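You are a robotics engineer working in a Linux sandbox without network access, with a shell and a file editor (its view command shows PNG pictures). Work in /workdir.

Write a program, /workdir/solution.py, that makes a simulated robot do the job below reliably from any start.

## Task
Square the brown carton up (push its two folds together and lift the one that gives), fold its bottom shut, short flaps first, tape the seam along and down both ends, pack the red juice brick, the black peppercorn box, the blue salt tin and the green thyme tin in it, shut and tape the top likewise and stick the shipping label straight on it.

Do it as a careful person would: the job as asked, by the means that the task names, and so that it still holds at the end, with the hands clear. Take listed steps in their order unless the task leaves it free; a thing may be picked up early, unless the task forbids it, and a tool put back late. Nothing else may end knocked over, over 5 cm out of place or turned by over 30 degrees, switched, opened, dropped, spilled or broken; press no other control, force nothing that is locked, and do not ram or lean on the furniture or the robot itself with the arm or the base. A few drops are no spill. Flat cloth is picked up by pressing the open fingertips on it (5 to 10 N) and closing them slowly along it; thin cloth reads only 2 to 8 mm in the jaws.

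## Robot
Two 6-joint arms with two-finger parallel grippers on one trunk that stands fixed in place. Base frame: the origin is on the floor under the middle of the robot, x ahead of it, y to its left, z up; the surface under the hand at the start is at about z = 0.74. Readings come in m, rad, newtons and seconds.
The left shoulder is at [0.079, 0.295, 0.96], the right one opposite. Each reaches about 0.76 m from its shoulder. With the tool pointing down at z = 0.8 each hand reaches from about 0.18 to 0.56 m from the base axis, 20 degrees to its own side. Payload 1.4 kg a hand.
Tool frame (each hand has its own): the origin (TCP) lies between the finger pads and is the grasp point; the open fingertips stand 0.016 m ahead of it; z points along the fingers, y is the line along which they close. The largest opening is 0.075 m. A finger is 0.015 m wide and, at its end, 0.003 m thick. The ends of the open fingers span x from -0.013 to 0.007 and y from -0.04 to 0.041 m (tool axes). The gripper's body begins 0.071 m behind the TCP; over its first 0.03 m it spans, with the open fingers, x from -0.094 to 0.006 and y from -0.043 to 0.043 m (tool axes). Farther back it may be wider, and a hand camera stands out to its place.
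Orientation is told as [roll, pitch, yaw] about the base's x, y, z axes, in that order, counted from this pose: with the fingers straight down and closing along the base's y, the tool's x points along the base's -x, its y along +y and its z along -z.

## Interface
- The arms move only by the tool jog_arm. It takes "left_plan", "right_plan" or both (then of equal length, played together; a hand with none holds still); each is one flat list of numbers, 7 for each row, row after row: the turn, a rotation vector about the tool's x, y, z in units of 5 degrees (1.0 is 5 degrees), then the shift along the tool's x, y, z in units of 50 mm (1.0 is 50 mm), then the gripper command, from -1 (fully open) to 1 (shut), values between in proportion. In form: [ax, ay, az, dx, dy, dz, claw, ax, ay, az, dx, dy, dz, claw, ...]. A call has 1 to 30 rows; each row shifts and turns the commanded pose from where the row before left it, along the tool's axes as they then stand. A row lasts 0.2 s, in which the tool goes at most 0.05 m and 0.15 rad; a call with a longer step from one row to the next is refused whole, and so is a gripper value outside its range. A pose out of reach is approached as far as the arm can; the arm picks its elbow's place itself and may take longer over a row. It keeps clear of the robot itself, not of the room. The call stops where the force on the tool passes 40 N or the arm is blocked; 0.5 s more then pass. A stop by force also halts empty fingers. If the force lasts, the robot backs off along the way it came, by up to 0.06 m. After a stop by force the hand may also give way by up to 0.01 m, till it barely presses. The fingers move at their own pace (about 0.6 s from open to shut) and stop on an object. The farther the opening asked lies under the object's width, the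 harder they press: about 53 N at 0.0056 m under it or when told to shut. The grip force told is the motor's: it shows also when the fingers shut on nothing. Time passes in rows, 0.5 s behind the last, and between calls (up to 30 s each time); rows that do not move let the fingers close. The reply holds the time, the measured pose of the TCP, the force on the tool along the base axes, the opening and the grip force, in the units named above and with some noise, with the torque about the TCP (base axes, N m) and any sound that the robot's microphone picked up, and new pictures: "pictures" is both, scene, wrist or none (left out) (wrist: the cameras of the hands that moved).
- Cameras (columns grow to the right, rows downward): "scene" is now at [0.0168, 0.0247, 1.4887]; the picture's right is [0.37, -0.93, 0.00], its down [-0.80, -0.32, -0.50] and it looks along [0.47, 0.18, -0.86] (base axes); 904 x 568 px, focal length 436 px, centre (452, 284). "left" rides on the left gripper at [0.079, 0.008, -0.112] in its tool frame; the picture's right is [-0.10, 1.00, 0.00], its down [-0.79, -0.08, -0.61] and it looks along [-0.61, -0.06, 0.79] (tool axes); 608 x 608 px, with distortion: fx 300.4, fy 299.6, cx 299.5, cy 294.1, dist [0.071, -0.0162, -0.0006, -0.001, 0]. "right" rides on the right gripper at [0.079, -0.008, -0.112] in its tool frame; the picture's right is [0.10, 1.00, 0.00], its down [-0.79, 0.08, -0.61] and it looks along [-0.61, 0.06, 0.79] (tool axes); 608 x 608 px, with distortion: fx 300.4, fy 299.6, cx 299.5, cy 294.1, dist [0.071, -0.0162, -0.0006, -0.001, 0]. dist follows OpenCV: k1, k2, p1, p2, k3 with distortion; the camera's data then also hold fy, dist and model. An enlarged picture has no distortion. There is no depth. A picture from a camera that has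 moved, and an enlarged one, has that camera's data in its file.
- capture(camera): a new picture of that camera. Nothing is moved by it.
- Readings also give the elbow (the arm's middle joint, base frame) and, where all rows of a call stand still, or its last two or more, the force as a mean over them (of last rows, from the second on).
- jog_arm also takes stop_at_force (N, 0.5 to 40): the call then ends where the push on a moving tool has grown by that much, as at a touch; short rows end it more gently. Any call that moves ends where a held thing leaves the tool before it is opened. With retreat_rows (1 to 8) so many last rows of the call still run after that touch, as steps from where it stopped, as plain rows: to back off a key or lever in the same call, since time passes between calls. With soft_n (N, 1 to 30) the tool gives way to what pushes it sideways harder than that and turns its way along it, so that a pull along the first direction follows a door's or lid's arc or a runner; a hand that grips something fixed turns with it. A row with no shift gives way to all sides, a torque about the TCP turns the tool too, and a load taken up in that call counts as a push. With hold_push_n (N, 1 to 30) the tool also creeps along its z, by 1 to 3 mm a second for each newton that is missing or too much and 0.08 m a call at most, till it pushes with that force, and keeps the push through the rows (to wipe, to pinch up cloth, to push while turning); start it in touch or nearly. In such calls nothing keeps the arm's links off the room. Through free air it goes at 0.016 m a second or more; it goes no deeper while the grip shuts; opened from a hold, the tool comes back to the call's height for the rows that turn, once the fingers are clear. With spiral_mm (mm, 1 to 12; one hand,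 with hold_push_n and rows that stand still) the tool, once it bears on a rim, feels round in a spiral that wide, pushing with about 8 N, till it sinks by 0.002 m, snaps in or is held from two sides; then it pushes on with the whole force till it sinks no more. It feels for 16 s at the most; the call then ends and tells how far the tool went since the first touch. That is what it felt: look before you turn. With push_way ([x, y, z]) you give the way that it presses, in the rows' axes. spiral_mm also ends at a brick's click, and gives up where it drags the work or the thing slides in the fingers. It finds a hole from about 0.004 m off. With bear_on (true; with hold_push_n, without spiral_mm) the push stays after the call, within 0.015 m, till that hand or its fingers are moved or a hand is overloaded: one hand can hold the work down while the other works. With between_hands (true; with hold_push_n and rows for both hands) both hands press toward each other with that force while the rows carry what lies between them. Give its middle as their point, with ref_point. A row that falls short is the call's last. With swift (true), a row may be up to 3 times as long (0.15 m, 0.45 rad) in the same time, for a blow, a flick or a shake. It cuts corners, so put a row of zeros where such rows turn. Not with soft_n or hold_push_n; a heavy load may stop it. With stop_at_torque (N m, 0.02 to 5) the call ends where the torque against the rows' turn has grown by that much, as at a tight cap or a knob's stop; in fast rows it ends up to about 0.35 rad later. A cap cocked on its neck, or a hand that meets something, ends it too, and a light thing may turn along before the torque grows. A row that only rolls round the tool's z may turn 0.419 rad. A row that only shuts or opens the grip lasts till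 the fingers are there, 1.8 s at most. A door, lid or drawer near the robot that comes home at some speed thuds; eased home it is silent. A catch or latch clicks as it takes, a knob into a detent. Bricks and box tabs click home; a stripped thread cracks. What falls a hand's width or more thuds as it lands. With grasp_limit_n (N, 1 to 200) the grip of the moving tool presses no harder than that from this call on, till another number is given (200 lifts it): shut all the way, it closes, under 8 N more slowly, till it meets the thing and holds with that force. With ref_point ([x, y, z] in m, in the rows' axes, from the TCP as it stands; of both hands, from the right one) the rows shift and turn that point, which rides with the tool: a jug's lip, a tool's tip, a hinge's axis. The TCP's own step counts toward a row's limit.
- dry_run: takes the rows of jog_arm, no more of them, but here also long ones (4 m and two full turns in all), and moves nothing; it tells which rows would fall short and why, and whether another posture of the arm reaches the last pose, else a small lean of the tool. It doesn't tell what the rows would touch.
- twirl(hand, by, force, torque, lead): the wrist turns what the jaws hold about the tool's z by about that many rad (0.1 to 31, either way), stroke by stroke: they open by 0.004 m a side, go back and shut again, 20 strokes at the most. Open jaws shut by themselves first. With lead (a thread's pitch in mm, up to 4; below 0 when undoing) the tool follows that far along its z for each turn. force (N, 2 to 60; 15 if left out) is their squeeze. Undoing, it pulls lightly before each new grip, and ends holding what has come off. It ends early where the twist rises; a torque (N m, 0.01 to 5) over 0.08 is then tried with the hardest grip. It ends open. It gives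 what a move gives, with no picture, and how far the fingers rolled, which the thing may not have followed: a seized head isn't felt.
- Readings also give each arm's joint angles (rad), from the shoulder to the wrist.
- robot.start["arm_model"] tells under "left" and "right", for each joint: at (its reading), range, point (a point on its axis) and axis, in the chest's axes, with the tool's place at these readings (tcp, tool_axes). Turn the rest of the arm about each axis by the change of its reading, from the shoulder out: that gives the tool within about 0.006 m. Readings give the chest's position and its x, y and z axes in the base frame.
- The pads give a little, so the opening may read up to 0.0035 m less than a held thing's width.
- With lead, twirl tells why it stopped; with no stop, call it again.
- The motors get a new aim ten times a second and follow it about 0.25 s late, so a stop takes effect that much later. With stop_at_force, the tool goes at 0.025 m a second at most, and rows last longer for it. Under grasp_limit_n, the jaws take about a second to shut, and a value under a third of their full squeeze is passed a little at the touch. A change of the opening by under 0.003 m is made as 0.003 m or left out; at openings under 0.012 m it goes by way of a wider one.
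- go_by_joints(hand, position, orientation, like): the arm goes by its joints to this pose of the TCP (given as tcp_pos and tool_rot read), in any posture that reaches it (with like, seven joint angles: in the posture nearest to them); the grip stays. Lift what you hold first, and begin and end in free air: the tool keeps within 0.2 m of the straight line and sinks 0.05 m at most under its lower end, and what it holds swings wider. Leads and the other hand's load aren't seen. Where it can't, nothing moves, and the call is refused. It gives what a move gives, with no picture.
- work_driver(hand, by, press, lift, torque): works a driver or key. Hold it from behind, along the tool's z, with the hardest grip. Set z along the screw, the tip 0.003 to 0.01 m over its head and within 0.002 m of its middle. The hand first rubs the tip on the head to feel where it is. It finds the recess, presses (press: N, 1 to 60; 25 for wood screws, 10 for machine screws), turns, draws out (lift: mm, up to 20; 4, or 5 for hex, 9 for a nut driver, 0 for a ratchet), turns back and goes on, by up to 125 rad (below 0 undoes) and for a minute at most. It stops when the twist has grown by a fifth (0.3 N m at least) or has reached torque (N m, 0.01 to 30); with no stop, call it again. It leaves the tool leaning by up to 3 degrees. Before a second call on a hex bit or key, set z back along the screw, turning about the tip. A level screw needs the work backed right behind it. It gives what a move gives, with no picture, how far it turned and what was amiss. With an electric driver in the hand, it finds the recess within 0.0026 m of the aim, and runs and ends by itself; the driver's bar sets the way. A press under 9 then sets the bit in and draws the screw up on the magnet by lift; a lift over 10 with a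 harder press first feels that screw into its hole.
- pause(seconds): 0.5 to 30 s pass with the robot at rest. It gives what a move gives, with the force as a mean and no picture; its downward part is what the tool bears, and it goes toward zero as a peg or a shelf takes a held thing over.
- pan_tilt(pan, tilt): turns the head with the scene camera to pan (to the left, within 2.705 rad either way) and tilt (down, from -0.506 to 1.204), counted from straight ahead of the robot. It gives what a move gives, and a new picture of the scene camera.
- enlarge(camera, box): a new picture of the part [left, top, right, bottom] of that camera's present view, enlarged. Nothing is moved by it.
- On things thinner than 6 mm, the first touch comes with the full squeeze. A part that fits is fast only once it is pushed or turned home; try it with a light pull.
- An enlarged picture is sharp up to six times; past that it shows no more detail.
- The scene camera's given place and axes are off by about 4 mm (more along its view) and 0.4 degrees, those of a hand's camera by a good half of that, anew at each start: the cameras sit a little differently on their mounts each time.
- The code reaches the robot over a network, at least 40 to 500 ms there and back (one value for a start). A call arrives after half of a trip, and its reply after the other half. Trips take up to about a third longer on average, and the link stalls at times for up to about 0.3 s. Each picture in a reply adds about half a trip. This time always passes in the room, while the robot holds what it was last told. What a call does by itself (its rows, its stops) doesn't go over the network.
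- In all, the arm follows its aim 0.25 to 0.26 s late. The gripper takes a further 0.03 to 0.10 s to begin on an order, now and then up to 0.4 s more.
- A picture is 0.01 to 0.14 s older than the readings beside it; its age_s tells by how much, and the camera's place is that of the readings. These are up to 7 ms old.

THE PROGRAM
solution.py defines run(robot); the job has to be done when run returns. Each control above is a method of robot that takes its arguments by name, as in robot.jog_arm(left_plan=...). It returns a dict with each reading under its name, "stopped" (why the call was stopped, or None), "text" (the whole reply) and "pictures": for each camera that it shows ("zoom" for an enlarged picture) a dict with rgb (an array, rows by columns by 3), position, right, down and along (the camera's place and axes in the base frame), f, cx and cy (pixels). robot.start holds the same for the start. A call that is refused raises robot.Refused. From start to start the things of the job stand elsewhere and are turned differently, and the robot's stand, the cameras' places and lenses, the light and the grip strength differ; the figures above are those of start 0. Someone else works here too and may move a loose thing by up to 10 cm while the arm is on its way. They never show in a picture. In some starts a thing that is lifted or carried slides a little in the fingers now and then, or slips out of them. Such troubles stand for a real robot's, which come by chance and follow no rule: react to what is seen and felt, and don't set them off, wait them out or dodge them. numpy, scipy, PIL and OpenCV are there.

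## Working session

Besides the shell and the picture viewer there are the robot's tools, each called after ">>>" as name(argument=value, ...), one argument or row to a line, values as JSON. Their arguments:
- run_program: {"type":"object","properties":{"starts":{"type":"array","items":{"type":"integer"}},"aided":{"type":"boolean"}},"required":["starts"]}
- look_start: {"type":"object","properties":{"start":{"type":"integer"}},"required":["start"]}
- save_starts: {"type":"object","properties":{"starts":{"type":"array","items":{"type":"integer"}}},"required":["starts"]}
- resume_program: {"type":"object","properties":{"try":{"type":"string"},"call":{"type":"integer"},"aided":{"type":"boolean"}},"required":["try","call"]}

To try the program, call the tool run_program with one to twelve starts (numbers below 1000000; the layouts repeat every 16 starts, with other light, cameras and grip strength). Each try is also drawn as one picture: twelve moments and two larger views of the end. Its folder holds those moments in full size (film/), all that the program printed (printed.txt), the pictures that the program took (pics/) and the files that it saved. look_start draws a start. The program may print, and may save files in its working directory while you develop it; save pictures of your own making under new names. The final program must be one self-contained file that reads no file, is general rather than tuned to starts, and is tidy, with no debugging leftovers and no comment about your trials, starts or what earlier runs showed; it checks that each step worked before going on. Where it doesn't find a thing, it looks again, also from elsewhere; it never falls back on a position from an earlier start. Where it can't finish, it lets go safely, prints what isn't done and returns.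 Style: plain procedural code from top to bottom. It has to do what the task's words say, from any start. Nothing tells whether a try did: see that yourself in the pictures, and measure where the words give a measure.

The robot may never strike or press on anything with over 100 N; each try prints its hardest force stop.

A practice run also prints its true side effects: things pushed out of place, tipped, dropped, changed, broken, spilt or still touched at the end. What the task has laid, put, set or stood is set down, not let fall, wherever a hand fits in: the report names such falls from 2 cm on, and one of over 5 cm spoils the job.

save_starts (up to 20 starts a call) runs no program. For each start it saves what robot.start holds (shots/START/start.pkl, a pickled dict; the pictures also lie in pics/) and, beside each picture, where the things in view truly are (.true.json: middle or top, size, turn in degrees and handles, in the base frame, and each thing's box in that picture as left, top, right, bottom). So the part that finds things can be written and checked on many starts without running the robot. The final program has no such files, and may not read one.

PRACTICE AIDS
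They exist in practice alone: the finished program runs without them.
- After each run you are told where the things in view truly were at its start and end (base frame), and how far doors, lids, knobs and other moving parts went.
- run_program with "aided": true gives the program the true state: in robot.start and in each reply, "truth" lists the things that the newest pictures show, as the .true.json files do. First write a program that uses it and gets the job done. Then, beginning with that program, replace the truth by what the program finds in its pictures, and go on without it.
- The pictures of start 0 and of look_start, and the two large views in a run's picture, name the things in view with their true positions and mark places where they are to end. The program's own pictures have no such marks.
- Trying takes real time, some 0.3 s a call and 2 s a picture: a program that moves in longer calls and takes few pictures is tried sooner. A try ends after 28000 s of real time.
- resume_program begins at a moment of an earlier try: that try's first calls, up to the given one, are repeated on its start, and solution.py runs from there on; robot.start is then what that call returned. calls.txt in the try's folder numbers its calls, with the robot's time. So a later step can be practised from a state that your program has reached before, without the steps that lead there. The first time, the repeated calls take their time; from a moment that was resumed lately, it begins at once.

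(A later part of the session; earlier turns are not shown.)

```bash
cd /workdir && cat src/e_gun.py src/g_tape.py
```

```text
# ---- taking things, and the tape gun; its frame has x from the handle toward the roller, and z up where it lies
ROLLER, WEIGHT = V(0.1415, -0.0505, 0), V(0.02, -0.005, 0)
GUN_BALLS = np.array([(*(V(0.0345, 0.0075) + 0.027 * level(a * D)[:2]), 0, 0.035) for a in range(0, 360, 60)] + [(*ROLLER[:2], z, 0.013) for z in (-0.018, 0, 0.018)]
                     + [(0.128, -0.028, z, 0.007) for z in (-0.02, 0, 0.02)] + [(0.1, -0.025, -0.022, 0.012)] + [(x, -0.017, 0, 0.018) for x in (-0.14, -0.11, -0.08, -0.05)])
def take(hand, name, grip, width, size, force):
    """Bring the open hand over a thing, make sure with its camera that the thing is there, and grip it where it is so thick."""
    travel(hand, shifted(S['at'][name] @ grip, 0.08 * Z), width)
    if not check(name, [look(hand)], 0.012, 0.35): raise Failed('the %s is not where it was' % name)
    T = S['at'][name] @ grip; servo(hand, shifted(T, 0.04 * Z)); go(hand, T, speed=0.06); servo(hand, T, limit=5)
    if tip(hand)[2] - T[2, 3] > 0.006: raise Failed('the hand does not get down on the %s' % name)
    jaws(hand, 0, grasp_limit_n=force)
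    if abs(opening(hand) - size) > 0.007: raise Failed('the %s is not in the hand' % name)
    S['taken'][hand] = name, S['at'].pop(name), T; del S['things'][name]
    return T
def release(hand, width):
    S['load'][hand] = S['held'][hand] = S['taken'][hand] = None; jaws(hand, width, grasp_limit_n=200)
def put_back(hand):
    """Set what the hand holds down where it was taken; if it has slipped out, it will have to be searched for."""
    name, G, T = S['taken'][hand]; width = opening(hand)
    if width > 0.008: travel(hand, shifted(T, 0.08 * Z), speed=0.15); go(hand, shifted(T, 0.015 * Z)); servo(hand, shifted(T, 0.004 * Z), limit=5); S['load'][hand] = None; go(hand, T, speed=0.05)
    release(hand, min(width + 0.024, 0.075)); set_thing(name, G)
    if width > 0.008: go(hand, shifted(T, 0.08 * Z))
# The hand's poses in the gun's frame; in the first, which is for taping, the camera is on the roller's side.
GRIPS = [tool(lean, 0, camera, x, -0.017, 0) @ offset(0, 0, 0.018) for lean, camera, x in ((15, 0, -0.05), (15, 180, -0.06), (0, 180, -0.068), (28, 180, -0.055))]
def gun_reach(grip, *frames):
    options = ways(lambda: [shifted(grip, z * Z) for z in (0.08, 0)])
    return min(pick('right', G, options, 0.015, width=0.045, touch=['table'], skip=['gun', 'arm'])[1] for G in frames)
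def take_gun(grip):
    S['grip'] = grip; T = take('right', 'gun', grip, 0.055, 0.021, 200)
    carry('right', inv(grip), GUN_BALLS); S['load']['right'] = 3.8 * Z, at(inv(grip), WEIGHT)
    go('right', shifted(T, 0.08 * Z))
    gun('lifted')  # dev
def move_gun(G):
    """Lay the gun into this frame."""
    def carry_gun():
        take_gun(search(lambda grip: [gun_reach(grip, S['at']['gun'], G)], GRIPS, np.arange(4) * 0.02)[0])
        S['taken']['right'] = 'gun', G, G @ S['grip']; put_back('right')
    def there():
        park(); locate('gun')
        return norm((S['at']['gun'] - G)[:3, 3]) < 0.02 and norm((S['at']['gun'] - G)[:3, 0]) < 0.15
    if not np.allclose(G, S['at']['gun']): persist(carry_gun, there)
def gun_spot(ratings, otherwise):
    """The best frame for the gun that leaves the work these ratings; one from which it can't be taken for taping is rated otherwise."""
    now = S['at']['gun']
    def rate(G):
        set_thing('gun', G); yield 1 if G is now else clearance(S['things']['gun'], 'gun') / 0.015
        yield max(gun_reach(GRIPS[0], G), otherwise)
        yield max(gun_reach(grip, now, G) for grip in GRIPS)
        yield max(gun_reach(grip, S['home']['gun'], G) for grip in GRIPS)
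        yield from ratings()
    points = spread_over(S['at']['table'] @ offset(0, -0.15, 0.029), V(0.305, 0.28), 0.025)
    spots = [frame(rz(turn * D + heading(p - BASE['right'])), p) @ offset(*-WEIGHT) for p in points if norm(p - BASE['right']) < 0.62 for turn in range(-110, 111, 15)]
    G, rating = search(rate, [now] + spots, [0] + [0.25 - 0.5 * min(norm(at(T, GUN_BALLS[:, :3]) - V(0.43, -0.05, TABLE)).min(), 0.4) for T in spots]); set_thing('gun', now)
    P('  gun spot', np.round(G[:2, 3], 3), round(heading(G[:3, 0]) / D), round(rating, 2), 'ready', round(gun_reach(GRIPS[0], G), 1))  # dev
    return G
def clear_gun():
    """Lay the gun where it is out of the way while the carton is opened."""
    things = dict(S['things']); del S['things']['gun']; goal, rating, in_the_way = plan_room(opening_rating, *opening_spots())
    for name in in_the_way: del S['things'][name]
    P('  opening', np.round(goal[:2, 3], 3), round(heading(goal[:3, 0]) / D), round(rating, 2), in_the_way)  # dev
    def ratings():
        yield from (r + 1 - rating for r in opening_rating(goal))
        yield sheet_path(sheet(), goal)[1]
    G = gun_spot(ratings, 0.6); S['things'] = things; move_gun(G)
def gun(tag):  # dev
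    g=truth().get('red tape gun');G=pose('right')@inv(S['grip']);E=inv(G)
    P('   gun',tag,'off',(np.round(at(E,g['centre'])*1e3),round(g['yaw']-heading(G[:3,0])/D),g['tilt']) if g else None,'F',np.round(felt('right',at(inv(S['grip']),ROLLER)),1),'o',opening('right'))
# ---- taping
END = LENGTH / 2 + BOARD
def seam(K):
    """The frame on the middle of the upper seam: x along it toward the robot, z up."""
    return frame(rz(heading(-np.sign(K[0, 0]) * K[:3, 0])), K[:3, 3] + (HEIGHT / 2 + BOARD) * Z)
def gun_pose(p, tilt):
    """The hand's pose in the seam's frame, with the gun's roller at this place and its handle tilted forward."""
    R = ry(tilt * D) @ np.column_stack([-Z, -X, Y])
    return frame(R, p - R @ ROLLER) @ (S['grip'] if S['held']['right'] is not None else GRIPS[0])
def roller(H): return at(inv(H) @ pose('right') @ inv(S['grip']), ROLLER)
def press_roller(H, p, tilt, force, hold):
    """Bring the roller to this place with this force, while the left hand holds the carton against it; gives the force still wanting."""
    F = H[:3, :3] @ force; point = at(inv(S['grip']), ROLLER); aims = {'right': bear('right', H @ gun_pose(p, tilt), F, point)}
    if hold is not None: aims['left'] = bear('left', hold, -0.8 * F * V(1, 1, 0) - 16 * Z)
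    r = play(aims, 0.05)
    P('  roller', np.round(roller(H), 3), np.round(p, 3), round(tilt), np.round(force, 1), np.round(H[:3, :3].T @ felt('right', point), 1), 'L', np.round(at(inv(H), tip('left')), 3), re.findall('heard.*', r['text'])); show()  # dev
def wanting(H, error):
    """The force that moves the roller by this much."""
    J = H[:3, :3].T @ jacobian('right', joints('right'), at(inv(S['grip']), ROLLER))[:3]
    return np.linalg.solve(J / STIFF @ J.T, error)
def roll(H, into, step, goal, tilt, hold):
    """Roll along a face of the carton in steps, keeping to the seam's line, till the roller has come as far as goal."""
    start = roller(H); way = unit(step); force = 6 * into + V(0.7, 0, 2) * way; free = 1 - np.abs(into)
    for _ in range(30):
        left = goal - dot(roller(H), way)
        if left < 0.003: return
        p = roller(H) * V(1, 0, 1) + way * min(left, norm(step)); press_roller(H, p, tilt(p), force, hold)
        if dot(roller(H) - start, into) > 0.02: raise Failed('the roller has run off the carton')
        force = 6 * into + free * np.clip(force + V(0.6, 0.4, 0.6) * wanting(H, free * (p - roller(H))), V(-3, -2, -5), V(3, 2, 5))
    raise Failed('the roller is stuck')
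def hover(H, p, tilt, hold, near):
    """Bring the roller to this place through the air."""
    force = 0 * Z
    for _ in range(5):
        press_roller(H, p, tilt, force, hold)
        if (np.abs(p - roller(H)) < near).all(): return force
        force = force + 0.8 * wanting(H, p - roller(H))
    return force
def taping_ways(K, flaps):
    """The right hand's way with the gun, and the left hand's holds on the near end and on the far end of the seam."""
    H = seam(K); carton = panels(K, S['skew'], turned(flaps, upper_end(K), dict.fromkeys(range(4), 90 * D))); held = S['held']['right']; r = END + 0.012
    way = [gun_pose(V(x, 0, z), tilt) for x, z, tilt in ((-r - 0.035, -0.047, 3), (-r, 0.022, 3), (0.06 - r, 0.012, 3), (0, 0.012, 20), (r, 0.012, 52), (r, -0.055, 52), (r, -0.055, 25), (r + 0.03, 0.045, 25))]
    if held is None: carry('right', inv(GRIPS[0]), GUN_BALLS)
    rated = [pick('right', H, ways(lambda: way), 0.012, width=0.022, skip=['carton', 'arm'])]; Q = ik('right', H @ np.array(way))[0]
    for other, rise, places, sides, towards in ((Q[:3], 0.07, (0.07, 0.08, 0.06), [0], [180]), (Q[4:7], 0.035, (-0.04, -0.07, -0.01, 0.02), (0, -0.018, -0.036), range(60, 241, 30))):
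        options = ways(lambda x, y, lean, toward, camera: [tool(lean, toward, camera, x, y, z) for z in (rise, 0)], places, sides, (20, 12), towards, (180, 0))
        rated.append(pick('left', H, options, 0.015, width=0.06, touch=['carton'], other=other, carton=carton))
    S['held']['right'] = held
    return rated
def hold_long_flaps(H, hold):
    """Catch both long flaps with the left hand's open fingers, and press them shut."""
    K = S['K']; end = upper_end(K); first = np.clip(S['flaps'][end, [0, 2]].min(), 35 * D, 70 * D)
    on_both = lambda angle, width, more=0: shifted(hold, ((WIDTH - width) / 2 / np.tan(angle) + more) * Z)
    travel('left', on_both(first, 0.075, 0.035), 0.075); servo('left', on_both(first, 0.075, 0.022))
    for a, width, force in ((first, 0.075, 2), ((first + 70 * D) / 2, 0.064, 6), (72 * D, 0.05, 10), (90 * D, 0.044, 16)):
        push('left', on_both(a, width), -force * Z, widths={'left': width})
        loc(H, round(a / D))  # dev
    if at(inv(H), tip('left'))[2] > 0.008: raise Failed('the long flaps do not shut')
    set_carton(K, S['skew'], turned(S['flaps'], end, dict.fromkeys(range(4), 90 * D)))
def lift_off(hand, T, away=0.06 * Z): push(hand, T, 0 * Z, 0.1); go(hand, shifted(T, away))
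def tape():
    """Roll the gun up the far wall, along the seam and down the near wall, and cut the tape."""
    H = seam(S['K']); A = H[:3, :3]; _, ((_, hold), _), ((above, far_hold), _) = best(*taping_ways(S['K'], S['flaps']))
    hold_long_flaps(H, hold); p = V(-END - 0.012, 0, -0.047); upright = lambda p: 3; S['heard'] = ''
    travel('right', H @ gun_pose(p - 0.035 * X, 3), speed=0.15); servo('right', H @ gun_pose(p - 0.012 * X, 3))
    press_roller(H, p, 3, 6 * X, hold); roll(H, X, 0.008 * Z, -0.014, upright, hold); far = roller(H)[0]; near = far + 2 * END + 0.022
    press_roller(H, roller(H), 3, 0.5 * X + 1.5 * Z, hold); hover(H, V(far, 0, 0.022), 3, hold, V(0.02, 0.02, 0.005))
    force = hover(H, V(far + 0.022, 0, 0.02), 3, hold, V(0.005, 0.006, 0.01)); press_roller(H, V(far + 0.022, 0, 0.011), 3, force * X - 6 * Z, hold)
    if roller(H)[2] < -0.003: raise Failed('the roller has missed the top')
    roll(H, -Z, 0.014 * X, far + 0.06, upright, hold); press_roller(H, roller(H), 3, -8 * Z, None); lift_off('left', hold, A @ V(0.02, 0, 0.06)); park('left')
    roll(H, -Z, 0.014 * X, near - 0.028, lambda p: np.interp(p[0], (-0.04, END - 0.02), (3, 52)), None); top = roller(H)[2]
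    hold = far_hold; travel('left', above, 0.05); go('left', hold); push('left', hold, -16 * Z)
    hover(H, V(near, 0, top), 52, hold, V(0.004, 0.01, 0.01)); hover(H, V(near, 0, top - 0.026), 52, hold, V(0.008, 0.005, 0.005))
    press_roller(H, V(near - 0.004, 0, top - 0.026), 52, -6 * X, hold); roll(H, -X, -0.009 * Z, 0.063 - top, lambda p: 52, hold); p = roller(H)
    P(S['heard'])  # dev
    whole = 'snap' not in S['heard'] and S['heard'].count('rip') >= 8; S['heard'] = ''
    for tilt in (44, 36, 29, 22):
        press_roller(H, p, tilt, -4 * X, hold)
        if 'snap' in S['heard']: break
    press_roller(H, p + 0.03 * X, tilt, 0 * X, hold); go('right', H @ gun_pose(p + V(0.03, 0, 0.1), tilt)); lift_off('left', hold)
    if not whole: raise Failed('the tape has not run from end to end')
def tape_seam():
    """Take the gun from its place, tape the upper seam, and put the gun back."""
    end = upper_end(S['K']); S['taped'] = False
    def run_tape():
        best(*taping_ways(S['K'], S['flaps'])); locate('gun')
        if gun_reach(GRIPS[0], S['at']['gun']) < 0.6: move_gun(gun_spot(lambda: [clearance(S['things']['carton']) / 0.1], -2))
        take_gun(GRIPS[0]); tape(); S['taped'] = True; park('left'); put_back('right')
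    work(run_tape, lambda: measure(1, long_flaps(end, 8)) and S['taped'] and S['flaps'][end, [0, 2]].min() > 78 * D)
```

```bash
cd /workdir && cat src/h_pack.py src/i_label.py
```

```text
# ---- packing
FLOOR = TABLE + 2 * BOARD + 0.001
SLOTS = {'red juice brick': (-0.05, 0.034), 'black peppercorn box': (-0.05, -0.034), 'blue salt tin': (0.035, 0.034), 'green thyme tin': (0.035, -0.034)}
def bending_ways(K, flaps, i, angle):
    boards = panels(K, S['skew'], flaps); F, half = boards.pop(8 + (i + 2) % 4); sense = np.sign(angle)
    steps = [turned(flaps, 1, {i: a}) for a in np.linspace(flaps[1, i], angle * D, 9)]
    def way(*how):
        T = pinch(half[0], *how)
        return [shifted(T, -0.05 * T[:3, 2]), T]
    R, rating = pick('right', F, ways(way, (1, -1), (120, 105, 135), half[0] - V(0.012, 0.027), (1, -1)), 0.012, width=0.03, skip=['arm'], carton=boards); yield R, rating, steps
    pitches = [(p, q) for p in (55, 45) for q in (40, 50)] if sense > 0 else [(p, q) for p in (0, -10, -20, -30) for q in (-20, -30)]
    L, rating = sweep('left', K, i, steps, 0.02 + 0.015 * (sense > 0), 0.058, pitches, ROLLS, (0, -0.02, 0.02), R, V(-0.04, 0, 0.13) if i % 2 else V(0, 0, 0.09), sense); yield L, rating, steps
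def bend_flap(i, angle):
    """Hold the carton by the opposite top flap, and bend this one to this angle, from which it springs back."""
    K = S['K']; ((above, hold), _, steps), (L, _, _) = best(*bending_ways(K, S['flaps'], i, angle))
    travel('right', above, 0.03); go('right', hold, speed=0.06); servo('right', hold, limit=4); grab_flap('right')
    width, force = (0.035, 3) if angle > 0 else (0.02, 5 if i % 2 else 7)
    travel('left', L[0], width); follow(K, {'left': (i, L, width, force)}, steps, hold, np.sign(angle))
    go('left', L[-3], L[-4], L[-5], L[-1]); push('right', hold, 0 * Z); jaws('right', 0.03); go('right', above)
    set_carton(K, S['skew'], turned(steps[-1], 1, {i: min(angle, 0) / 2 * D}))
def bend(i, angle):
    work(lambda: bend_flap(i, angle), lambda: measure(1, some_flaps(1, [i], 10)) and (S['flaps'][1, i] < -25 * D if angle < 0 else S['flaps'][1, i] > -15 * D))
def item_grip(half, lean, turn):
    """The hand's pose in an item's frame: the jaws close along its y, on its upper part."""
    return frame(rz(turn * D), 0 * Z) @ tool(lean, 0, 180, (half[0] - half[1]) * 0.5, 0, half[2] - 0.02)
def item_balls(half): return np.column_stack([np.vstack([CORNERS, CORNERS[::2] * V(1, 0, 1), CORNERS[::2] * V(0, 1, 1)]) * (half - 0.006), np.full(16, 0.006)])
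def jaws_for(half): return min(2 * half[1] + 0.022, 0.075)
LEANS = 0, 8, 15, 22, -8, 32
def taking_way(name, G, lean):
    """The best way down onto this item in this frame, with the fingers leaning so far."""
    half = S['things'][name][0][1]; turns = range(0, 360, 20) if abs(half[0] - half[1]) < 0.001 else (0, 180)
    return pick('left', G, ways(lambda t: [shifted(item_grip(half, lean, t), z * Z) for z in (0.08, 0)], turns), 0.008, width=jaws_for(half), skip=[name])
def take_item(name, lean):
    G, half = S['things'][name][0]; (_, grip), _ = best(taking_way(name, G, lean))[0]
    take('left', name, inv(G) @ grip, jaws_for(half), 2 * half[1], 10); carry('left', inv(item_grip(half, lean, 0)), item_balls(half)); S['load']['left'] = Z, 0 * Z
    go('left', shifted(pose('left'), 0.08 * Z))
def move_item(name, work):
    """Set an item down on a free spot, far from the place of the work."""
    def carry_item():
        locate(name); G, half = S['things'][name][0]; lean = search(lambda a: [taking_way(name, G, a)[1]], LEANS, np.arange(6) * 0.02)[0]
        def rate(T):
            yield min(inside(T[:3, 3]) - 0.04, clearance([(shifted(T, half[2] * Z), half)], name) - 0.02) / 0.03
            yield from (taking_way(name, T, lean)[1], taking_way(name, T, 8)[1])
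        spots = [frame(rz(heading(p - BASE['left'])), p) for p in spread_over(S['at']['table'] @ offset(0, 0, half[2]), TOP[1], 0.025) if 0.22 < norm((p - BASE['left'])[:2]) < 0.52 and p[0] > 0.2]
        goal = search(rate, spots, [0.5 - min(norm((T - work)[:2, 3]), 0.5) for T in spots])[0]; (_, down), _ = best(taking_way(name, goal, lean))[0]
        P('  item', name, np.round(G[:2, 3], 3), np.round(goal[:2, 3], 3), lean)  # dev
        take_item(name, lean); S['taken']['left'] = name, down @ inv(S['taken']['left'][2]) @ S['taken']['left'][1], down; put_back('left')
    def seen():
        park(); locate(name)
        return True
    persist(carry_item, seen, strict=True)
def plan_room(rate, choices, prices):
    """The best choice, its rating, and the items that have to be moved for it, if that helps much."""
    choice, rating = search(rate, choices, prices); items = {name: S['things'].pop(name) for name in ITEMS if name in S['things'] and rating < 0.75}; in_the_way = []
    other, better = search(rate, choices, prices) if items else (choice, rating)
    if better > rating + 0.25:
        choice, rating = other, better
        for name in items:
            S['things'][name] = items[name]
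            if search(rate, [choice], [0])[1] < rating - 0.15: in_the_way.append(name); del S['things'][name]
    S['things'].update(items)
    return choice, rating, in_the_way
def make_room(rate, choices, prices):
    """The best of these frames for the carton and its rating, with the items moved out of its way."""
    choice, rating, in_the_way = plan_room(rate, choices, prices)
    for name in in_the_way: move_item(name, choice)
    return choice, rating
def packing_ways(name, lean):
    """The best way to take this item with the fingers leaning so far, and to set it into the carton."""
    G, half = S['things'][name][0]; K = S['K']; grip = item_grip(half, lean, 0)
    yield taking_way(name, G, lean)
    def way(tilt, pitch, turn, du):
        T = frame(rx(tilt * D) @ ry(pitch * D) @ rz(turn * D), V(*SLOTS[name], FLOOR - TABLE + half[2] + 0.015) + du * X) @ grip; entry = tool(15, 0, 180, -0.06, 0, 0.215)
        over = shifted(T, V(0, -T[1, 2] * 0.03, 0.04))
        return [entry, tool(15, 0, 180, -0.02, 0, 0.16), between(tool(15, 0, 180, -0.02, 0, 0.16), over, 0.6), over, T]
    options = ways(way, np.sign(SLOTS[name][1]) * V(12, 17, 22), (0, 6, -6, 12), (0, 10, -10), (0, 0.006, -0.006)); carry('left', inv(grip), item_balls(half))
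    rated = pick('left', place(*K[:2, 3], heading(np.sign(K[0, 0]) * K[:3, 0])), options, 0.01, width=2 * half[1] + 0.008, skip=[name]); carry('left', None, None)
    yield rated
def put_in(name):
    """Take an item gently with the left hand, and set it down in its corner of the carton."""
    def plan(): return search(lambda a: (r for _, r in packing_ways(name, a)), LEANS, np.arange(6) * 0.02)
    locate(name); lean, rating = plan(); taking = {a: taking_way(name, S['things'][name][0][0], a)[1] for a in LEANS}
    if taking[lean] < min(0.5, max(taking.values()) - 0.3): move_item(name, S['K']); lean, rating = plan()
    _, (way, _) = best(*packing_ways(name, lean)); G, half = S['things'][name][0]; held = inv(item_grip(half, lean, 0))
    take_item(name, lean); travel('left', way[0], speed=0.15); go('left', way[1]); servo('left', way[1], 1); go('left', *way[2:4], speed=0.08); servo('left', way[3], limit=6)
    go('left', shifted(way[4], -0.008 * Z), speed=0.05); T = pose('left') @ held
    loc(np.eye(4), name)  # dev
    if T[2, 3] > FLOOR + half[2] + 0.022 or opening('left') < half[1]: raise Failed('the %s does not get to the bottom' % name)
    release('left', 2 * half[1] + 0.01); S['packed'].append(name)
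    S['things'].setdefault('packed', []).append(box(frame(rz(heading(T[:3, 0])), V(*T[:2, 3], FLOOR + half[2])), *2 * half))
    go('left', *way[::-1])
    P('   item', TR[name], np.round(T[:3, 3], 3))  # dev
def pack():
    """Spread the top flaps that are in the way, put the items in, and raise the near flap again."""
    near = ends(S['K'])[0]; S['packed'] = []
    bend(sides(S['K'], (0, 2))[0], -85); bend(near, -110)
    mark('spread')  # dev
    for name in SLOTS: persist(lambda: put_in(name), lambda: measure() and name in S['packed'])
    del S['things']['packed']
    mark('filled')  # dev
    bend(near, 55)
# ---- the label
def label_grip(lean, camera, x=0.0, z=0.0):
    """A pose in the label's frame with the jaws on its near end."""
    return tool(lean, 0, camera, 0.016 - LABEL[0] / 2 + x, 0, z)
def label_spot():
    """The frame that the label is to have on the left half of the top."""
    return seam(S['K']) @ frame(rz(np.pi), -0.032 * Y)
def label_ways(camera):
    """The left hand's ways to peel the label off and to lay it down, far end first."""
    free = LABEL[0] - 0.016; peel = (-0.045, 0), (0, 0), (-0.005, 0.03), (-0.03, 0.09)
    lay = [(free - np.sqrt(free ** 2 - min(z, 0.05) ** 2), z) for z in (0.075, 0.05, 0.035, 0.02, 0.006)] + [(-0.04, 0.015)]
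    yield pick('left', S['at']['label'], ways(lambda lean: [label_grip(lean, camera, *p) for p in peel], (70, 65, 60, 52)), 0.01, width=0.03, touch=['label'])
    yield pick('left', label_spot(), ways(lambda lean: [label_grip(lean, camera, *p) for p in lay], (62, 56, 50)), 0.006, width=0, touch=['carton'])
def dabs(*places):
    """The right hand's poses over and on these places of the label."""
    options = ways(lambda lean, toward, camera: [tool(lean, toward, camera, x, y, z) for x, y in places for z in (0.025, 0)], (12, 5), (90, 45, 0, 135), range(0, 360, 45))
    return best(pick('right', label_spot(), options, 0.015, width=0.03, touch=['carton']))[0][0].reshape(-1, 2, 4, 4)
def lay_label():
    """Peel the label off its feeder, lay it on the carton, and hold it there while the fingers let go."""
    locate('label'); S['things']['label'].pop()
    ((near, grip, *lift), _), ((above, *lay, off), _) = best(*label_ways(search(lambda camera: (r for _, r in label_ways(camera)), (90, -90), (0, 0.01))[0]))
    travel('left', near, 0.03); servo('left', near); was = S['at']['label']
    if not check('label', [close_up(was[:3, 3], 0.1)], 0.012, 0.5) or norm((S['at']['label'] - was)[:3, 3]) > 0.006: raise Failed('the label is not where it was')
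    S['things']['label'].pop(); go('left', grip, speed=0.05); servo('left', grip, limit=5); jaws('left', 0); go('left', *lift, speed=0.06)
    lab('lifted')  # dev
    if opening('left') < 0.0002: raise Failed('the label is not in the hand')
    carry('left', np.eye(4), np.array([(x, 0, z, 0.03) for x in (-0.015, 0.015) for z in (0.04, 0.07)])); travel('left', above, speed=0.15); carry('left', None, None); servo('left', above)
    lab('above')  # dev
    go('left', *lay, speed=0.04); servo('left', lay[-1], limit=5); (over, hold), = dabs((0.035, 0))
    lab('laid')  # dev
    travel('right', over, 0.03); servo('right', shifted(hold, 0.012 * Z)); push('right', hold, -6 * Z)
    play({'left': bear('left', shifted(lay[-1], 0.004 * Z))}, widths={'left': 0.014}); go('left', off, speed=0.04); park('left'); lift_off('right', hold, 0.03 * Z)
    lab('free')  # dev
def label_lies():
    """Look whether the label lies straight on the top."""
    measure(); goal = label_spot(); T, share = refine([close_up(goal[:3, 3], 0.14)], 'white', KINDS['label'][3], goal, 0.02)
    P('  label lies', round(share, 2), np.round(at(inv(goal), T[:3, 3]), 3), round(heading((inv(goal) @ T)[:3, 0]) / D, 1))  # dev
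    return share > 0.5 and norm((T - goal)[:3, 0]) < 10 * D
def stick_label():
    persist(lay_label, label_lies); spots = dabs(*[(x, y) for x in (0.035, 0, -0.035) for y in (0.015, -0.015)]); travel('right', spots[0][0], 0.03)
    for over, on in spots: go('right', over); push('right', on, -5 * Z); push('right', over, 0 * Z)
    lab('dabbed')  # dev
    if not label_lies(): raise Failed('the label does not lie straight')
def lab(tag):  # dev
    T = label_spot(); t = truth().get('shipping label')
    P('   label', tag, t and (np.round(at(inv(T), t['centre']), 3), round(t['yaw'] + 90 - heading(T[:3, 0]) / D), t['tilt'], t['foot_top_z']), 'tip', np.round(at(inv(T), tip('left')), 3), np.round(felt('left'), 1), opening('left'))
```

```bash
cd /workdir && cat src/c_find.py; sed -n 1,134p src/b_see.py | grep -n '^def \|^[A-Z]' | cut -c1-170
```

```text
# ---- the things, and where they are
LENGTH, WIDTH, HEIGHT, FLAP, BOARD = 0.21, 0.15, 0.106, 0.0755, 0.0035
LABEL = V(0.114, 0.076)
ITEMS = {'red juice brick': V(0.085, 0.048, 0.036), 'blue salt tin': V(0.052, 0.052, 0.04), 'green thyme tin': V(0.046, 0.046, 0.038), 'black peppercorn box': V(0.068, 0.044, 0.03)}
def offset(*p): return frame(np.eye(3), p)
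def panels(K, skew=np.pi / 2, flaps=np.zeros((2, 4))):
    """The carton's boards as boxes: 4 walls (front, left, back, right), their bottom flaps, their top flaps."""
    d = V(-np.cos(skew), np.sin(skew), 0) * WIDTH / 2
    ring = [-X * LENGTH / 2 - d, X * LENGTH / 2 - d, X * LENGTH / 2 + d, -X * LENGTH / 2 + d]
    walls, lids = [], [[], []]
    for i in range(4):
        p, q = ring[i], ring[(i + 1) % 4]; u = unit(q - p); out = V(u[1], -u[0], 0); mid = (p + q + out * BOARD) / 2; h = HEIGHT / 2 - 0.004 * (i % 2)
        walls.append(box(K @ frame(np.transpose([u, Z, out]), mid), norm(q - p), 2 * h, BOARD))
        for end, up in enumerate((-1, 1)):
            c, s = np.cos(flaps[end][i]), np.sin(flaps[end][i]); v = c * up * Z - s * out
            lids[end].append(box(K @ frame(np.transpose([u, v, c * up * out + s * Z]), mid + up * h * Z + v * FLAP / 2), norm(q - p) - 0.006, FLAP, BOARD))
    return walls + lids[0] + lids[1]
def lying(C, skew):
    """The frame of the carton lying on its front wall. C is that wall's frame: x toward the top flaps, y toward the left fold."""
    R = C[:3, [1, 2, 0]]
    return frame(R, C[:3, 3] + BOARD * Z + R @ V(-np.cos(skew), np.sin(skew), 0) * WIDTH / 2)
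TOP = box(offset(0, 0, -0.012), 0.7, 0.95, 0.024)
LEAFLET = box(frame(ry(-60 * D), (0.076, 0, 0.132)), 0.305, 0.42, 0.003)
ROLL, HANDLE = box(offset(0.0345, 0.0075, 0), 0.108, 0.108, 0.048), box(offset(-0.089, -0.017, 0), 0.125, 0.019, 0.028)
SHEET = box(offset(0, -WIDTH / 2, 0.005), HEIGHT + 2 * FLAP, LENGTH + WIDTH, 0.01)
# For each kind: its colour, its height, its plates to scan for, its bodies, the turns to try, its obstacles.
KINDS = {'table': ('grey', 0, [TOP], solids([TOP]), np.arange(-60, 61, 2.5), [box(offset(0, 0, -0.1), 4, 4, 0.2), box(offset(0, 0.625, 0), 4, 0.3, 4), box(offset(0.5, 0, 0), 0.3, 4, 4), box(offset(0, -1.005, 0), 0.7, 1, 0.085)]),
         'leaflet': ('white', 0, [LEAFLET], solids([LEAFLET]), np.arange(-30, 31, 5), [LEAFLET, box(offset(0.14, 0, 0.08), 0.1, 0.42, 0.16)]),
         'label': ('white', 0.075, [box(np.eye(4), *LABEL, 0)], solids([box(np.eye(4), *LABEL, 0.0005)]), np.arange(-60, 61, 8), [box(offset(0.026, 0, -0.0375), 0.118, 0.12, 0.075), box(offset(-0.045, 0, 0), 0.024, 0.1, 0.004)]),
         'gun': ('brown', 0.029, [ROLL, HANDLE], solids([ROLL], CYLINDER) + solids([HANDLE]), np.arange(0, 360, 6),
                 [box(offset(0.0345, 0.0075, 0), 0.11, 0.11, 0.058), box(offset(0.12, -0.03, 0), 0.07, 0.065, 0.058), box(offset(-0.09, -0.017, 0), 0.13, 0.024, 0.034)]),
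         'carton': ('brown', 0, [SHEET], solids(panels(lying(np.eye(4), 2 * D), 2 * D)), np.arange(-90, 90, 4), [SHEET])}
def item_kinds(name):
    """The ways in which an item can rest on the table, the upright one first."""
    colour, size = name.split()[0], ITEMS[name]; round_ = name.endswith('tin')
    for R in (np.eye(3), rx(90 * D), ry(90 * D))[:3 - round_]:
        whole = box(np.eye(4), *np.abs(R @ size)); turns = [0] if round_ and R[2, 2] > 0.5 else np.arange(0, 180, 15)
        yield colour, whole[1][2], [whole], solids([box(frame(R, 0 * Z), *size)], CYLINDER if round_ else CORNERS), np.array(turns), [whole]
def set_thing(name, T, kind=None):
    S['at'][name] = T; S['kind'][name] = kind = kind or S['kind'][name]; S['things'][name] = [(T @ B, half) for B, half in kind[5]]
def slots_show(pics, C):
    """How dark the slots between the flat carton's flaps are, if it lies in this frame."""
    lines = at(C, np.array([[(x * side, LENGTH / 2 - WIDTH + y, 0.012) for y in np.arange(-0.012, 0.0121, 0.001)] for x in np.arange(0.065, 0.12, 0.005) for side in (1, -1)]))
    light = np.vstack([sample(np.where(pic['hidden'], np.nan, tone(pic, 'white')), pixel(pic, lines), np.nan) for pic in pics])
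    return np.nansum(np.median(light, 1) - light.min(1)) / max(np.isfinite(light).all(1).sum(), 1)
def without_others(name, pics):
    """These pictures with the other things hidden that stand up from the table."""
    others = [b for n in S['at'] if n not in (name, 'table') for b in solids(S['things'][n])]
    return [dict(pic, hidden=pic['hidden'] | paint(pic, others)) for pic in pics]
def kinds(name): return list(item_kinds(name)) if name in ITEMS else [KINDS[name]]
def likely(kind, pics, T, half):
    """The few frames in this rectangle where a thing of this kind is most likely to be, and how far off they may be."""
    colour, height, plates, _, turns, _ = kind; margin = np.clip(max(half[1] for _, half in plates) / 8, 0.009, 0.02)
    return scan(pics, colour, plates, spread_over(frame(T[:3, :3], V(*T[:2, 3], TABLE + height)), half, margin), turns * D + heading(T[:3, 0]), margin), margin
def find(name, pics, T, half):
    """Search this rectangle for a thing: its frame, the share of its outline that is seen to fit, and its kind."""
    best = None, 0, None; pics = without_others(name, pics); half_turn = frame(rz(np.pi), -WIDTH * Y)
    for kind in kinds(name):
        frames, margin = likely(kind, pics, T, half)
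        for G, slack in itertools.product(frames + [G @ half_turn for G in frames if name == 'carton'], (1.3 * margin, 2.2 * margin)):
            G, share = refine(pics, kind[0], kind[3], G, slack)
            if share > best[1] + 0.2 * (kind is not best[2]) and (name != 'carton' or slots_show(pics, G) > slots_show(pics, G @ half_turn)): best = G, share, kind
    return best
def views(hand, point, near, far, count=100000):
    """Free postures in which the hand's camera sees this point from between these distances."""
    Q = S['rng'].uniform(LOW + V(0.5, 0.7, 0.6, 0.1, 0.15, 0.1), HIGH - V(0.9, 0.6, 0.3, 0.1, 0.15, 0.1), (count, 6))
    T = fk(hand, Q) @ S['mount'][hand]; v = point - T[:, :3, 3]; d = norm(v); v = unit(v)
    ok = (d > near) & (d < far) & (dot(v, T[:, :3, 2]) > np.cos(26 * D)) & (v[:, 2] < -0.55) & (dot(v, T[:, :3, 1]) < 0.1)
    ok &= np.min([box_gap(S['things']['plate'][0], point - v * d[:, None] * t) for t in np.linspace(0.2, 1, 9)], 0) > 0.03; Q = Q[ok]
    return Q[gap(hand, Q) > 0.05]
def look_at(point):
    """A picture of this point from the nearer hand's camera, clear of the fingers, or none."""
    hand = min(HANDS, key=lambda hand: norm(point - BASE[hand])); Q = views(hand, point, 0.25, 0.45)
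    if not len(Q): return []
    T = fk(hand, Q) @ S['mount'][hand]; v = unit(point - T[:, :3, 3])
    travel(hand, Q[(norm(Q - S['aim'][hand]) * 0.1 + v[:, 2] + 1.5 * dot(v, T[:, :3, 1])).argmin()], 0.075, room=0.04)
    pic = look(hand); park(hand)
    return [pic]
def park(*hands):
    """Bring these hands, or both, out of the head's view of the table."""
    for hand in hands or HANDS:
        Q = np.array([(turn if hand == 'left' else -turn, back, 1.5, 1.25, 0, 0) for turn in (0.3, 0.15, 0, -0.15) for back in (-0.35, -0.55, -0.75)])
        q = Q[np.minimum(gap(hand, Q, skip=['arm']), 0.045).argmax() if 'table' in S['at'] else 7]
        if norm(q - S['aim'][hand]) > 0.05: travel(hand, q)
def looks(pics):
    """These pictures, then pictures with the head turned, then pictures of the table from the hands."""
    yield list(pics) or [look('scene')]
    park(); yield [turn_head(S['pan'] + turn, 1.1) for turn in (0.6, -0.6)] + [turn_head(S['pan'])]
    for x, y in ((-0.15, -0.3), (-0.2, 0.3), (0.1, -0.1), (-0.2, 0), (0.1, 0.3)) * ('table' in S['at']):
        pics = look_at(at(S['at']['table'], x, y, 0))
        if pics: yield pics
def middle_of(name):
    """The middle of a thing, and how far it reaches from there."""
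    P = np.vstack([at(T, points) for T, points in solids(S['things'][name])]); middle = (P.min(0) + P.max(0)) / 2
    return middle, norm(P - middle).max()
SEEN = {'table': 0.45, 'leaflet': 0.35, 'carton': 0.4, 'label': 0.7, 'gun': 0.75}
def hunt(name, pics=()):
    """Search for a thing all over the table; a small one is made sure of in a close-up."""
    T, half = (S['at']['table'], TOP[1] - 0.03) if name != 'table' and 'table' in S['at'] else (place(0.45, -0.15, 0), V(0.35, 0.4))
    for pics in looks(pics):
        for G in likely(kinds(name)[0], without_others(name, pics), T, half)[0] if name in (*ITEMS, 'gun') and 'q' not in pics[0] else [None]:
            G, share, kind = find(name, pics, T, half) if G is None else find(name, [close_up(G[:3, 3], 0.1 if name in ITEMS else 0.18)], G, V(0.036, 0.036))
            if 'q' in pics[0] and share > 0.3: G, share, kind = find(name, look_at(G[:3, 3]) or pics, G, V(0.08, 0.08))
            P('  hunt', name, round(share, 2))  # dev
            if share > SEEN.get(name, 0.6):
                versus(name, G)  # dev
                return set_thing(name, G, kind)
    raise Failed('the %s is not to be seen' % name)
def check(name, pics, slack=0.012, part=0.85):
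    """Fit a thing near its last place; gives whether it is still there."""
    colour, _, _, bodies, _, _ = S['kind'][name]; T, share = refine(without_others(name, pics), colour, bodies, S['at'][name], slack, part)
    there = share > min(SEEN.get(name, 1), 0.6)
    if there: set_thing(name, T)
    versus(name, T, '%.2f' % share)  # dev
    draw(pics[0], [[(T @ B, p) for B, p in bodies]], 'fit_%03d_%s.jpg' % (S['n'], name.split()[0]))  # dev
    return there
def watch():
    """Look whether the loose things in view are still in their places, and find those that are not."""
    pic = look('scene'); pic['hidden'] |= paint(pic, solids(S['things']['carton']))
    for name in [name for name in S['at'] if name in (*ITEMS, 'gun')]:
        seen = without_others(name, [pic]); colour, _, _, bodies, _, _ = S['kind'][name]; T = S['at'][name]
        if sample(seen[0]['hidden'], pixel(pic, np.vstack([at(T @ B, points) for B, points in bodies])), 1).mean() > 0.25: continue
        G, share = refine(seen, colour, bodies, T, 0.01, 0.5)
        if share < 0.5 or norm((G - T)[:3, 3]) > 0.008:
            P('  watch', name, round(share, 2), np.round((G - T)[:3, 3], 3))  # dev
            locate(name)
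def locate(name):
    """Measure closely where a thing is, and search for it if it is not at its last place."""
    for _ in range(3):
        middle, size = middle_of(name)
        if check(name, [close_up(middle, size + 0.03)]): return
        pics = look_at(middle)
        if pics and check(name, pics, 0.025): return
        hunt(name)
    raise Failed('the %s cannot be made out' % name)
def calibrate_head():
    """Learn how the head's camera sits on its mount, from pictures of the flat carton with the head turned several ways."""
    C = S['at']['carton']; middle = at(C, SHEET[0][:3, 3]); bodies = KINDS['carton'][3]; pics = []
    for turn, tilt in ((0.6, 1.0), (0, 0.75), (-0.6, 1.0), (0, 1.2)):
        turn_head(heading(middle) + turn, tilt); pics.append(close_up(middle, 0.2))
    spread = np.r_[[0.35 * D] * 3, 0.003, 0.003, 0.005, 0.02, 0.02, 0.1]
    x, share = fit_outline(pics, 'brown', lambda x: [(slid(C, x[6:]) @ B, points) for B, points in bodies], np.zeros(9), spread, (24, 12, 6, 4, 4), lambda x, pic: pic['told'] @ nudge(x[:6]))
    if share > 0.5: S['head'] = x[:6]; set_thing('carton', slid(C, x[6:]))
    P('head', round(share, 2), np.round(x[:3] / D, 2), np.round(x[3:6] * 1e3, 1))  # dev
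    turn_head(S['pan'])
    return share > 0.5
ARM_SPREAD = np.r_[V(1, 1, 1, 2.5, 2.5, 2.5) * D, [0.07] * 6, [0.6 * D] * 3, [0.006] * 3, [0.25 * D] * 3, [0.002] * 3]
def calibrate(hand, count=14):
    """Learn where the arm truly stands, from pictures of the flat carton that its camera takes in many postures."""
    C = S['at']['carton']; bodies = [(C @ B, points) for B, points in KINDS['carton'][3]]; mount = S['mount'][hand]
    Q = views(hand, at(C, SHEET[0][:3, 3]), 0.27, 0.42, 300000); stops, pics = list(Q[:1]), []
    while len(stops) < min(count, len(Q)): stops.append(Q[np.min([norm((Q - q) * V(2, 2, 2, 1, 1, 0.7)) for q in stops], 0).argmax()])
    while stops:
        travel(hand, stops.pop(np.argmin([norm(q - S['aim'][hand]) for q in stops])), 0.075, room=0.04); pics.append(look(hand))
    park(hand)
    x, share = fit_outline(pics, 'brown', lambda x: bodies, np.zeros(24), ARM_SPREAD, (40, 40, 24, 12, 6, 4), lambda x, pic: links(hand, pic['q'], x)[0] @ mount @ nudge(x[18:]))
    P('calibrated', hand, len(Q), round(share, 2), np.round(x[:6] / D, 1), np.round(x[6:12], 2), np.round(x[12:15] / D, 1), np.round(x[15:18] * 1e3))  # dev
    if share > 0.5: S['fix'][hand] = x
    return share > 0.5
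def survey():
    """Find the table and all that is on it, and learn the cameras' and the arms' errors."""
    S['pan'] = 0; S['things']['unseen'] = [box(offset(0, 0, TABLE), 3, 3, 0.08)]; park()
    hunt('carton', [turn_head(pan) for pan in (0.5, -0.6, 0)]); S['pan'] = heading(S['at']['carton'][:3, 3]) / 2
    if not any(calibrate_head() or hunt('carton') for _ in range(3)): raise Failed('the head does not agree with its camera')
    pics = [turn_head(S['pan'] + turn) for turn in (0.5, -0.5, 0)]
    for name in ('table', 'leaflet', 'label'): hunt(name, pics)
    for hand in HANDS:
        for attempt in range(3):
            locate('carton'); before = S['at']['carton']; good = calibrate(hand); locate('carton')
            if good and norm((S['at']['carton'] - before)[:3, 3]) < 0.005: break
        else: raise Failed('the %s arm does not agree with its camera' % hand)
    for name in ('gun', *ITEMS): hunt(name)
    del S['things']['unseen']; S['home'] = dict(S['at']); set_carton(lying(S['at']['carton'], 2 * D), 2 * D, np.zeros((2, 4)))
2:CYLINDER = np.array([level(a * D) + z * Z for a in range(0, 360, 20) for z in (-1, 1)])
3:HUES = {'white': V(0, 0, 0.2), 'grey': V(-0.9, 0, 1.2), 'red': V(0.18, -0.24, 0), 'green': V(-0.16, 0.38, -0.32), 'blue': V(-0.36, 0, 0.28)}
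4:def solids(boxes, form=CORNERS): return [(T, form * half) for T, half in boxes]
5:def camera_frame(p): return frame(Rotation.from_matrix(np.column_stack([p['right'], p['down'], p['along']])).as_matrix(), p['position'])
6:def picture(p):
11:def pixel(pic, P, T=None):
14:def sample(image, uv, border=0):
17:def paint(pic, bodies):
24:def hide(pic, P, r):
30:def view(camera, p):
44:def look(camera): return view(camera, call('capture', camera=camera)['pictures'][camera])
45:def turn_head(pan, tilt=1.0):
48:def close_up(point, half):
55:def tone(pic, name):
62:def outline(pic, bodies, step=4):
78:def edges(pic, image, uv, normal, reach):
88:def solve(misfit, x, spread, scale, times=3):
95:def fit_outline(pics, colour, shape, x, spread, reaches, camera=lambda x, pic: pic['T'], part=0.85):
110:def slid(T, x):
113:def scan(pics, colour, plates, spots, turns, margin):
127:def refine(pics, colour, bodies, T, slack, part=0.85):
132:def spread_over(T, half, step):
```

```bash
cd /workdir && cat lg.sh; awk '/MARK creased0/{f=1} f' runs/092_start21/log.txt | grep -v '^#\|^   ft\|^sync' | sed 's/  */ /g; s/\[ /[/g; s/ \]/]/g' | head -75 | cut -c1-190
```

```text
# lg.sh run_start from-pattern [lines] [grep -v pattern]
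grep -vE "${4:-^(#|      |  chose|  shares|sync|left_|  search)}" runs/$1/log.txt | sed -n "/$2/,\$p" | sed 's/  */ /g; s/np.float64//g; s/\[ /[/g; s/ \]/]/g' | cut -c1-170 | head -${3:-40}
MARK creased0 339
STEP placed_step 339 524
 chose right [(0, 0), np.float64(-20.0), np.float64(0.027), 90] 0.0076 {'carton': ((0.008), 6)}
 chose left [(45, 45), 0, np.float64(0.012), -90] 0.008 {}
 chose left [(50, 50), 15, 0, -90] 0.008 {}
 T fold ([0.383, -0.118, 0.869], -19.0, 90) bbf:-51 lbf:50 lw:87 rbf:50 rw:87
 l [0.074 0.013 -0.097] [-1.4 -0.8 1.] r [-0.027 -0.025 -0.098] [0.8 -0.3 -1.3]
 T fold ([0.383, -0.122, 0.869], -21.0, 90) bbf:-51 lbf:64 lw:87 rbf:65 rw:87
 l [0.058 0.011 -0.079] [-3.8 -1.7 4.4] r [-0.012 -0.028 -0.081] [1.7 -0.2 -2.2]
 T fold ([0.384, -0.123, 0.869], -21.0, 90) bbf:-51 lbf:79 lw:87 rbf:72 rw:87
 l [0.054 0.01 -0.069] [-5.5 -2.2 7.9] r [-0.007 -0.027 -0.075] [1.4 -0.4 -2.]
 T fold ([0.385, -0.124, 0.869], -21.0, 90) bbf:-51 lbf:103 lw:87 rbf:81 rw:87
 l [0.053 0.009 -0.054] [-2.5 -1.2 6.1] r [-0.003 -0.027 -0.064] [1.4 -0.3 -1.]
 T fold ([0.385, -0.124, 0.869], -21.0, 90) bbf:-51 lbf:104 lw:87 rbf:92 rw:87
 l [0.053 0.009 -0.054] [-2.4 -1.1 6.] r [-0.002 -0.027 -0.049] [1.3 -0.2 -0.6]
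 T fold ([0.385, -0.124, 0.869], -21.0, 90) bbf:-51 lbf:104 lw:87 rbf:101 rw:87
 l [0.053 0.009 -0.054] [-2.5 -1.1 6.] r [-0.003 -0.027 -0.039] [1.1 -0.3 -0.3]
 T held ([0.385, -0.124, 0.869], -21.0, 90) bbf:-51 lbf:103 lw:88 rbf:102 rw:88
 l [0.087 0.01 -0.121] [2.7 1.6 -2.6] r [-0.002 -0.027 -0.037] [1.2 -0.5 2.8]
 T fold ([0.385, -0.124, 0.869], -21.0, 90) bbf:-51 lbf:103 lw:88 rbf:102 rw:88
 l [-0.003 0.12 -0.08] [-0.3 0.4 -1.3] r [-0.002 -0.027 -0.037] [1.2 0.1 2.8]
 T fold ([0.385, -0.123, 0.869], -21.0, 90) bbf:-30 lbf:103 lw:88 rbf:103 rw:88
 l [-0.001 0.1 -0.095] [0.9 0.5 -2.7] r [-0.002 -0.026 -0.037] [1.1 1.8 2.7]
 T fold ([0.384, -0.126, 0.869], -21.0, 88) bbf:-23 lbf:105 lw:87 rbf:104 rw:87
 l [-0.001 0.088 -0.103] [-0.5 -1.2 -1.3] r [-0.001 -0.026 -0.037] [1.1 2.2 2.7]
 T fold ([0.383, -0.127, 0.869], -21.0, 88) bbf:-4 lbf:105 lw:87 rbf:104 rw:87
 l [-0.002 0.072 -0.106] [-0.1 -1.5 -0.5] r [-0.001 -0.026 -0.037] [1.1 2.3 2.8]
 T fold ([0.383, -0.128, 0.869], -21.0, 88) bbf:12 ftf:2 lbf:105 lw:87 rbf:104 rw:87
 l [-0.005 0.058 -0.102] [-0.5 -2.3 0.2] r [-0.001 -0.026 -0.037] [1.1 2.1 2.7]
 T fold ([0.38, -0.132, 0.869], -22.0, 90) bbf:26 ftf:5 lbf:104 lw:87 rbf:103 rw:87
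 l [-0.004 0.047 -0.092] [-0.2 -2.7 0.9] r [-0.001 -0.028 -0.035] [1. 1.8 2.5]
 T fold ([0.38, -0.134, 0.869], -22.0, 90) bbf:27 ftf:7 lbf:104 lw:87 rbf:103 rw:87
 l [-0.004 0.044 -0.091] [-2.5 -6.6 5.1] r [-0. -0.029 -0.036] [1. 1.3 2.7]
 T fold ([0.378, -0.138, 0.868], -22.0, 90) bbf:27 btf:-3 ftf:10 lbf:103 lw:87 rbf:103 rw:87
 l [-0.005 0.04 -0.09] [-3.6 -8.8 8.6] r [-0. -0.034 -0.036] [0.8 1.1 3.1]
 T over ([0.363, -0.171, 0.869], -26.0, 90) bbf:5 lbf:62 lw:90 rbf:62 rw:90
 l [0.007 0.033 -0.021] [-0.4 -0.9 1.5] r [-0.018 -0.347 -0.277] [0.6 -0. -0.4]
 shares [0.11 0.13]
 == measured 0.64 front wall err [-3. -0. -0.] K [0.393 -0.104 0.869] long axis 153.6 skew 90.3 [[3, 43, -63, 44], [5, 0, 0, 1]]
 T ([0.363, -0.173, 0.869], -25.0, 90) bbf:5 lbf:62 lw:90 rbf:62 rw:90
STEP placed_step 370 569
STEP <lambda> 370 569
 chose left [1, 45, 0.05, -1] 0.012 {}
 chose right [1, 45, 0.05, -1] 0.012 {}
 chose left [1, 15, 0.05, 1] -1.0382 {'reach': ((-0.38), 0, [-0.4, 1.0, 1.1, 1.9, -1.3, -1.5]), 'carton': ((-0.03), 9)}
 chose right [-1, 15, 0, 1] -0.0053 {'carton': ((-0.005), 9)}
 chose left [-1, 45, 0, 1] 0.012 {}
 chose right [-1, -15, 0.05, 1] -1.0288 {'reach': ((-0.29), 0, [1.2, 1.0, 1.8, -1.8, -1.4, -1.8]), 'plate': ((-0.009), 10), 'carton': ((0.005), 8)}
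 chose left [-1, 45, 0, 1] 0.012 {}
 chose right [1, 75, 0.05, -1] 0.012 {}
 move left [0.415 -0.045 0.869] 162 1.0
TROUBLE the flap is not in the hand
 chose left [1, 1] 0.005 {}
 shares [0.6 0.6]
 == measured 0.64 front wall err [-3. -0. -0.] K [0.393 -0.104 0.869] long axis 153.9 skew 90.3 [[2, 43, -62, 45], [5, 0, -1, 1]]
 T ([0.363, -0.173, 0.869], -25.0, 90) bbf:5 lbf:62 lw:90 rbf:62 rw:90
STEP <lambda> 384 587
 chose left [1, 45, 0.05, -1] 0.012 {}
 chose right [1, 45, 0.05, -1] 0.012 {}
 chose left [1, 15, 0.05, 1] -1.0368 {'reach': ((-0.37), 0, [-0.4, 1.0, 1.1, 1.9, -1.3, -1.5]), 'carton': ((-0.029), 9)}
 chose right [-1, 15, 0, 1] -0.0043 {'carton': ((-0.004), 9)}
 chose left [-1, 45, 0, 1] 0.012 {}
 chose right [-1, -15, 0.05, 1] -1.0293 {'reach': ((-0.29), 0, [1.2, 1.0, 1.8, -1.8, -1.4, -1.8]), 'plate': ((-0.009), 10), 'carton': ((0.005), 8)}
 chose left [-1, 45, 0, 1] 0.012 {}
 chose right [1, 75, 0.025, -1] 0.012 {}
 move left [0.415 -0.045 0.869] 162 1.0
TROUBLE the flap is not in the hand
 chose left [0.3, 0.5] 0.005 {}
 shares [0.63 0.63]
 == measured 0.64 front wall err [-3. -1. -0.] K [0.393 -0.104 0.869] long axis 153.9 skew 90.4 [[2, 43, -62, 45], [5, 0, -1, 1]]
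 T ([0.363, -0.173, 0.869], -25.0, 90) bbf:5 lbf:62 lw:90 rbf:62 rw:90
STEP <lambda> 398 606
 chose left [1, 45, 0.05, -1] 0.012 {}
 chose right [1, 45, 0.05, -1] 0.012 {}
 chose left [1, 15, 0.05, 1] -1.0361 {'reach': ((-0.36), 0, [-0.4, 1.0, 1.1, 1.9, -1.3, -1.5]), 'carton': ((-0.029), 9)}
```

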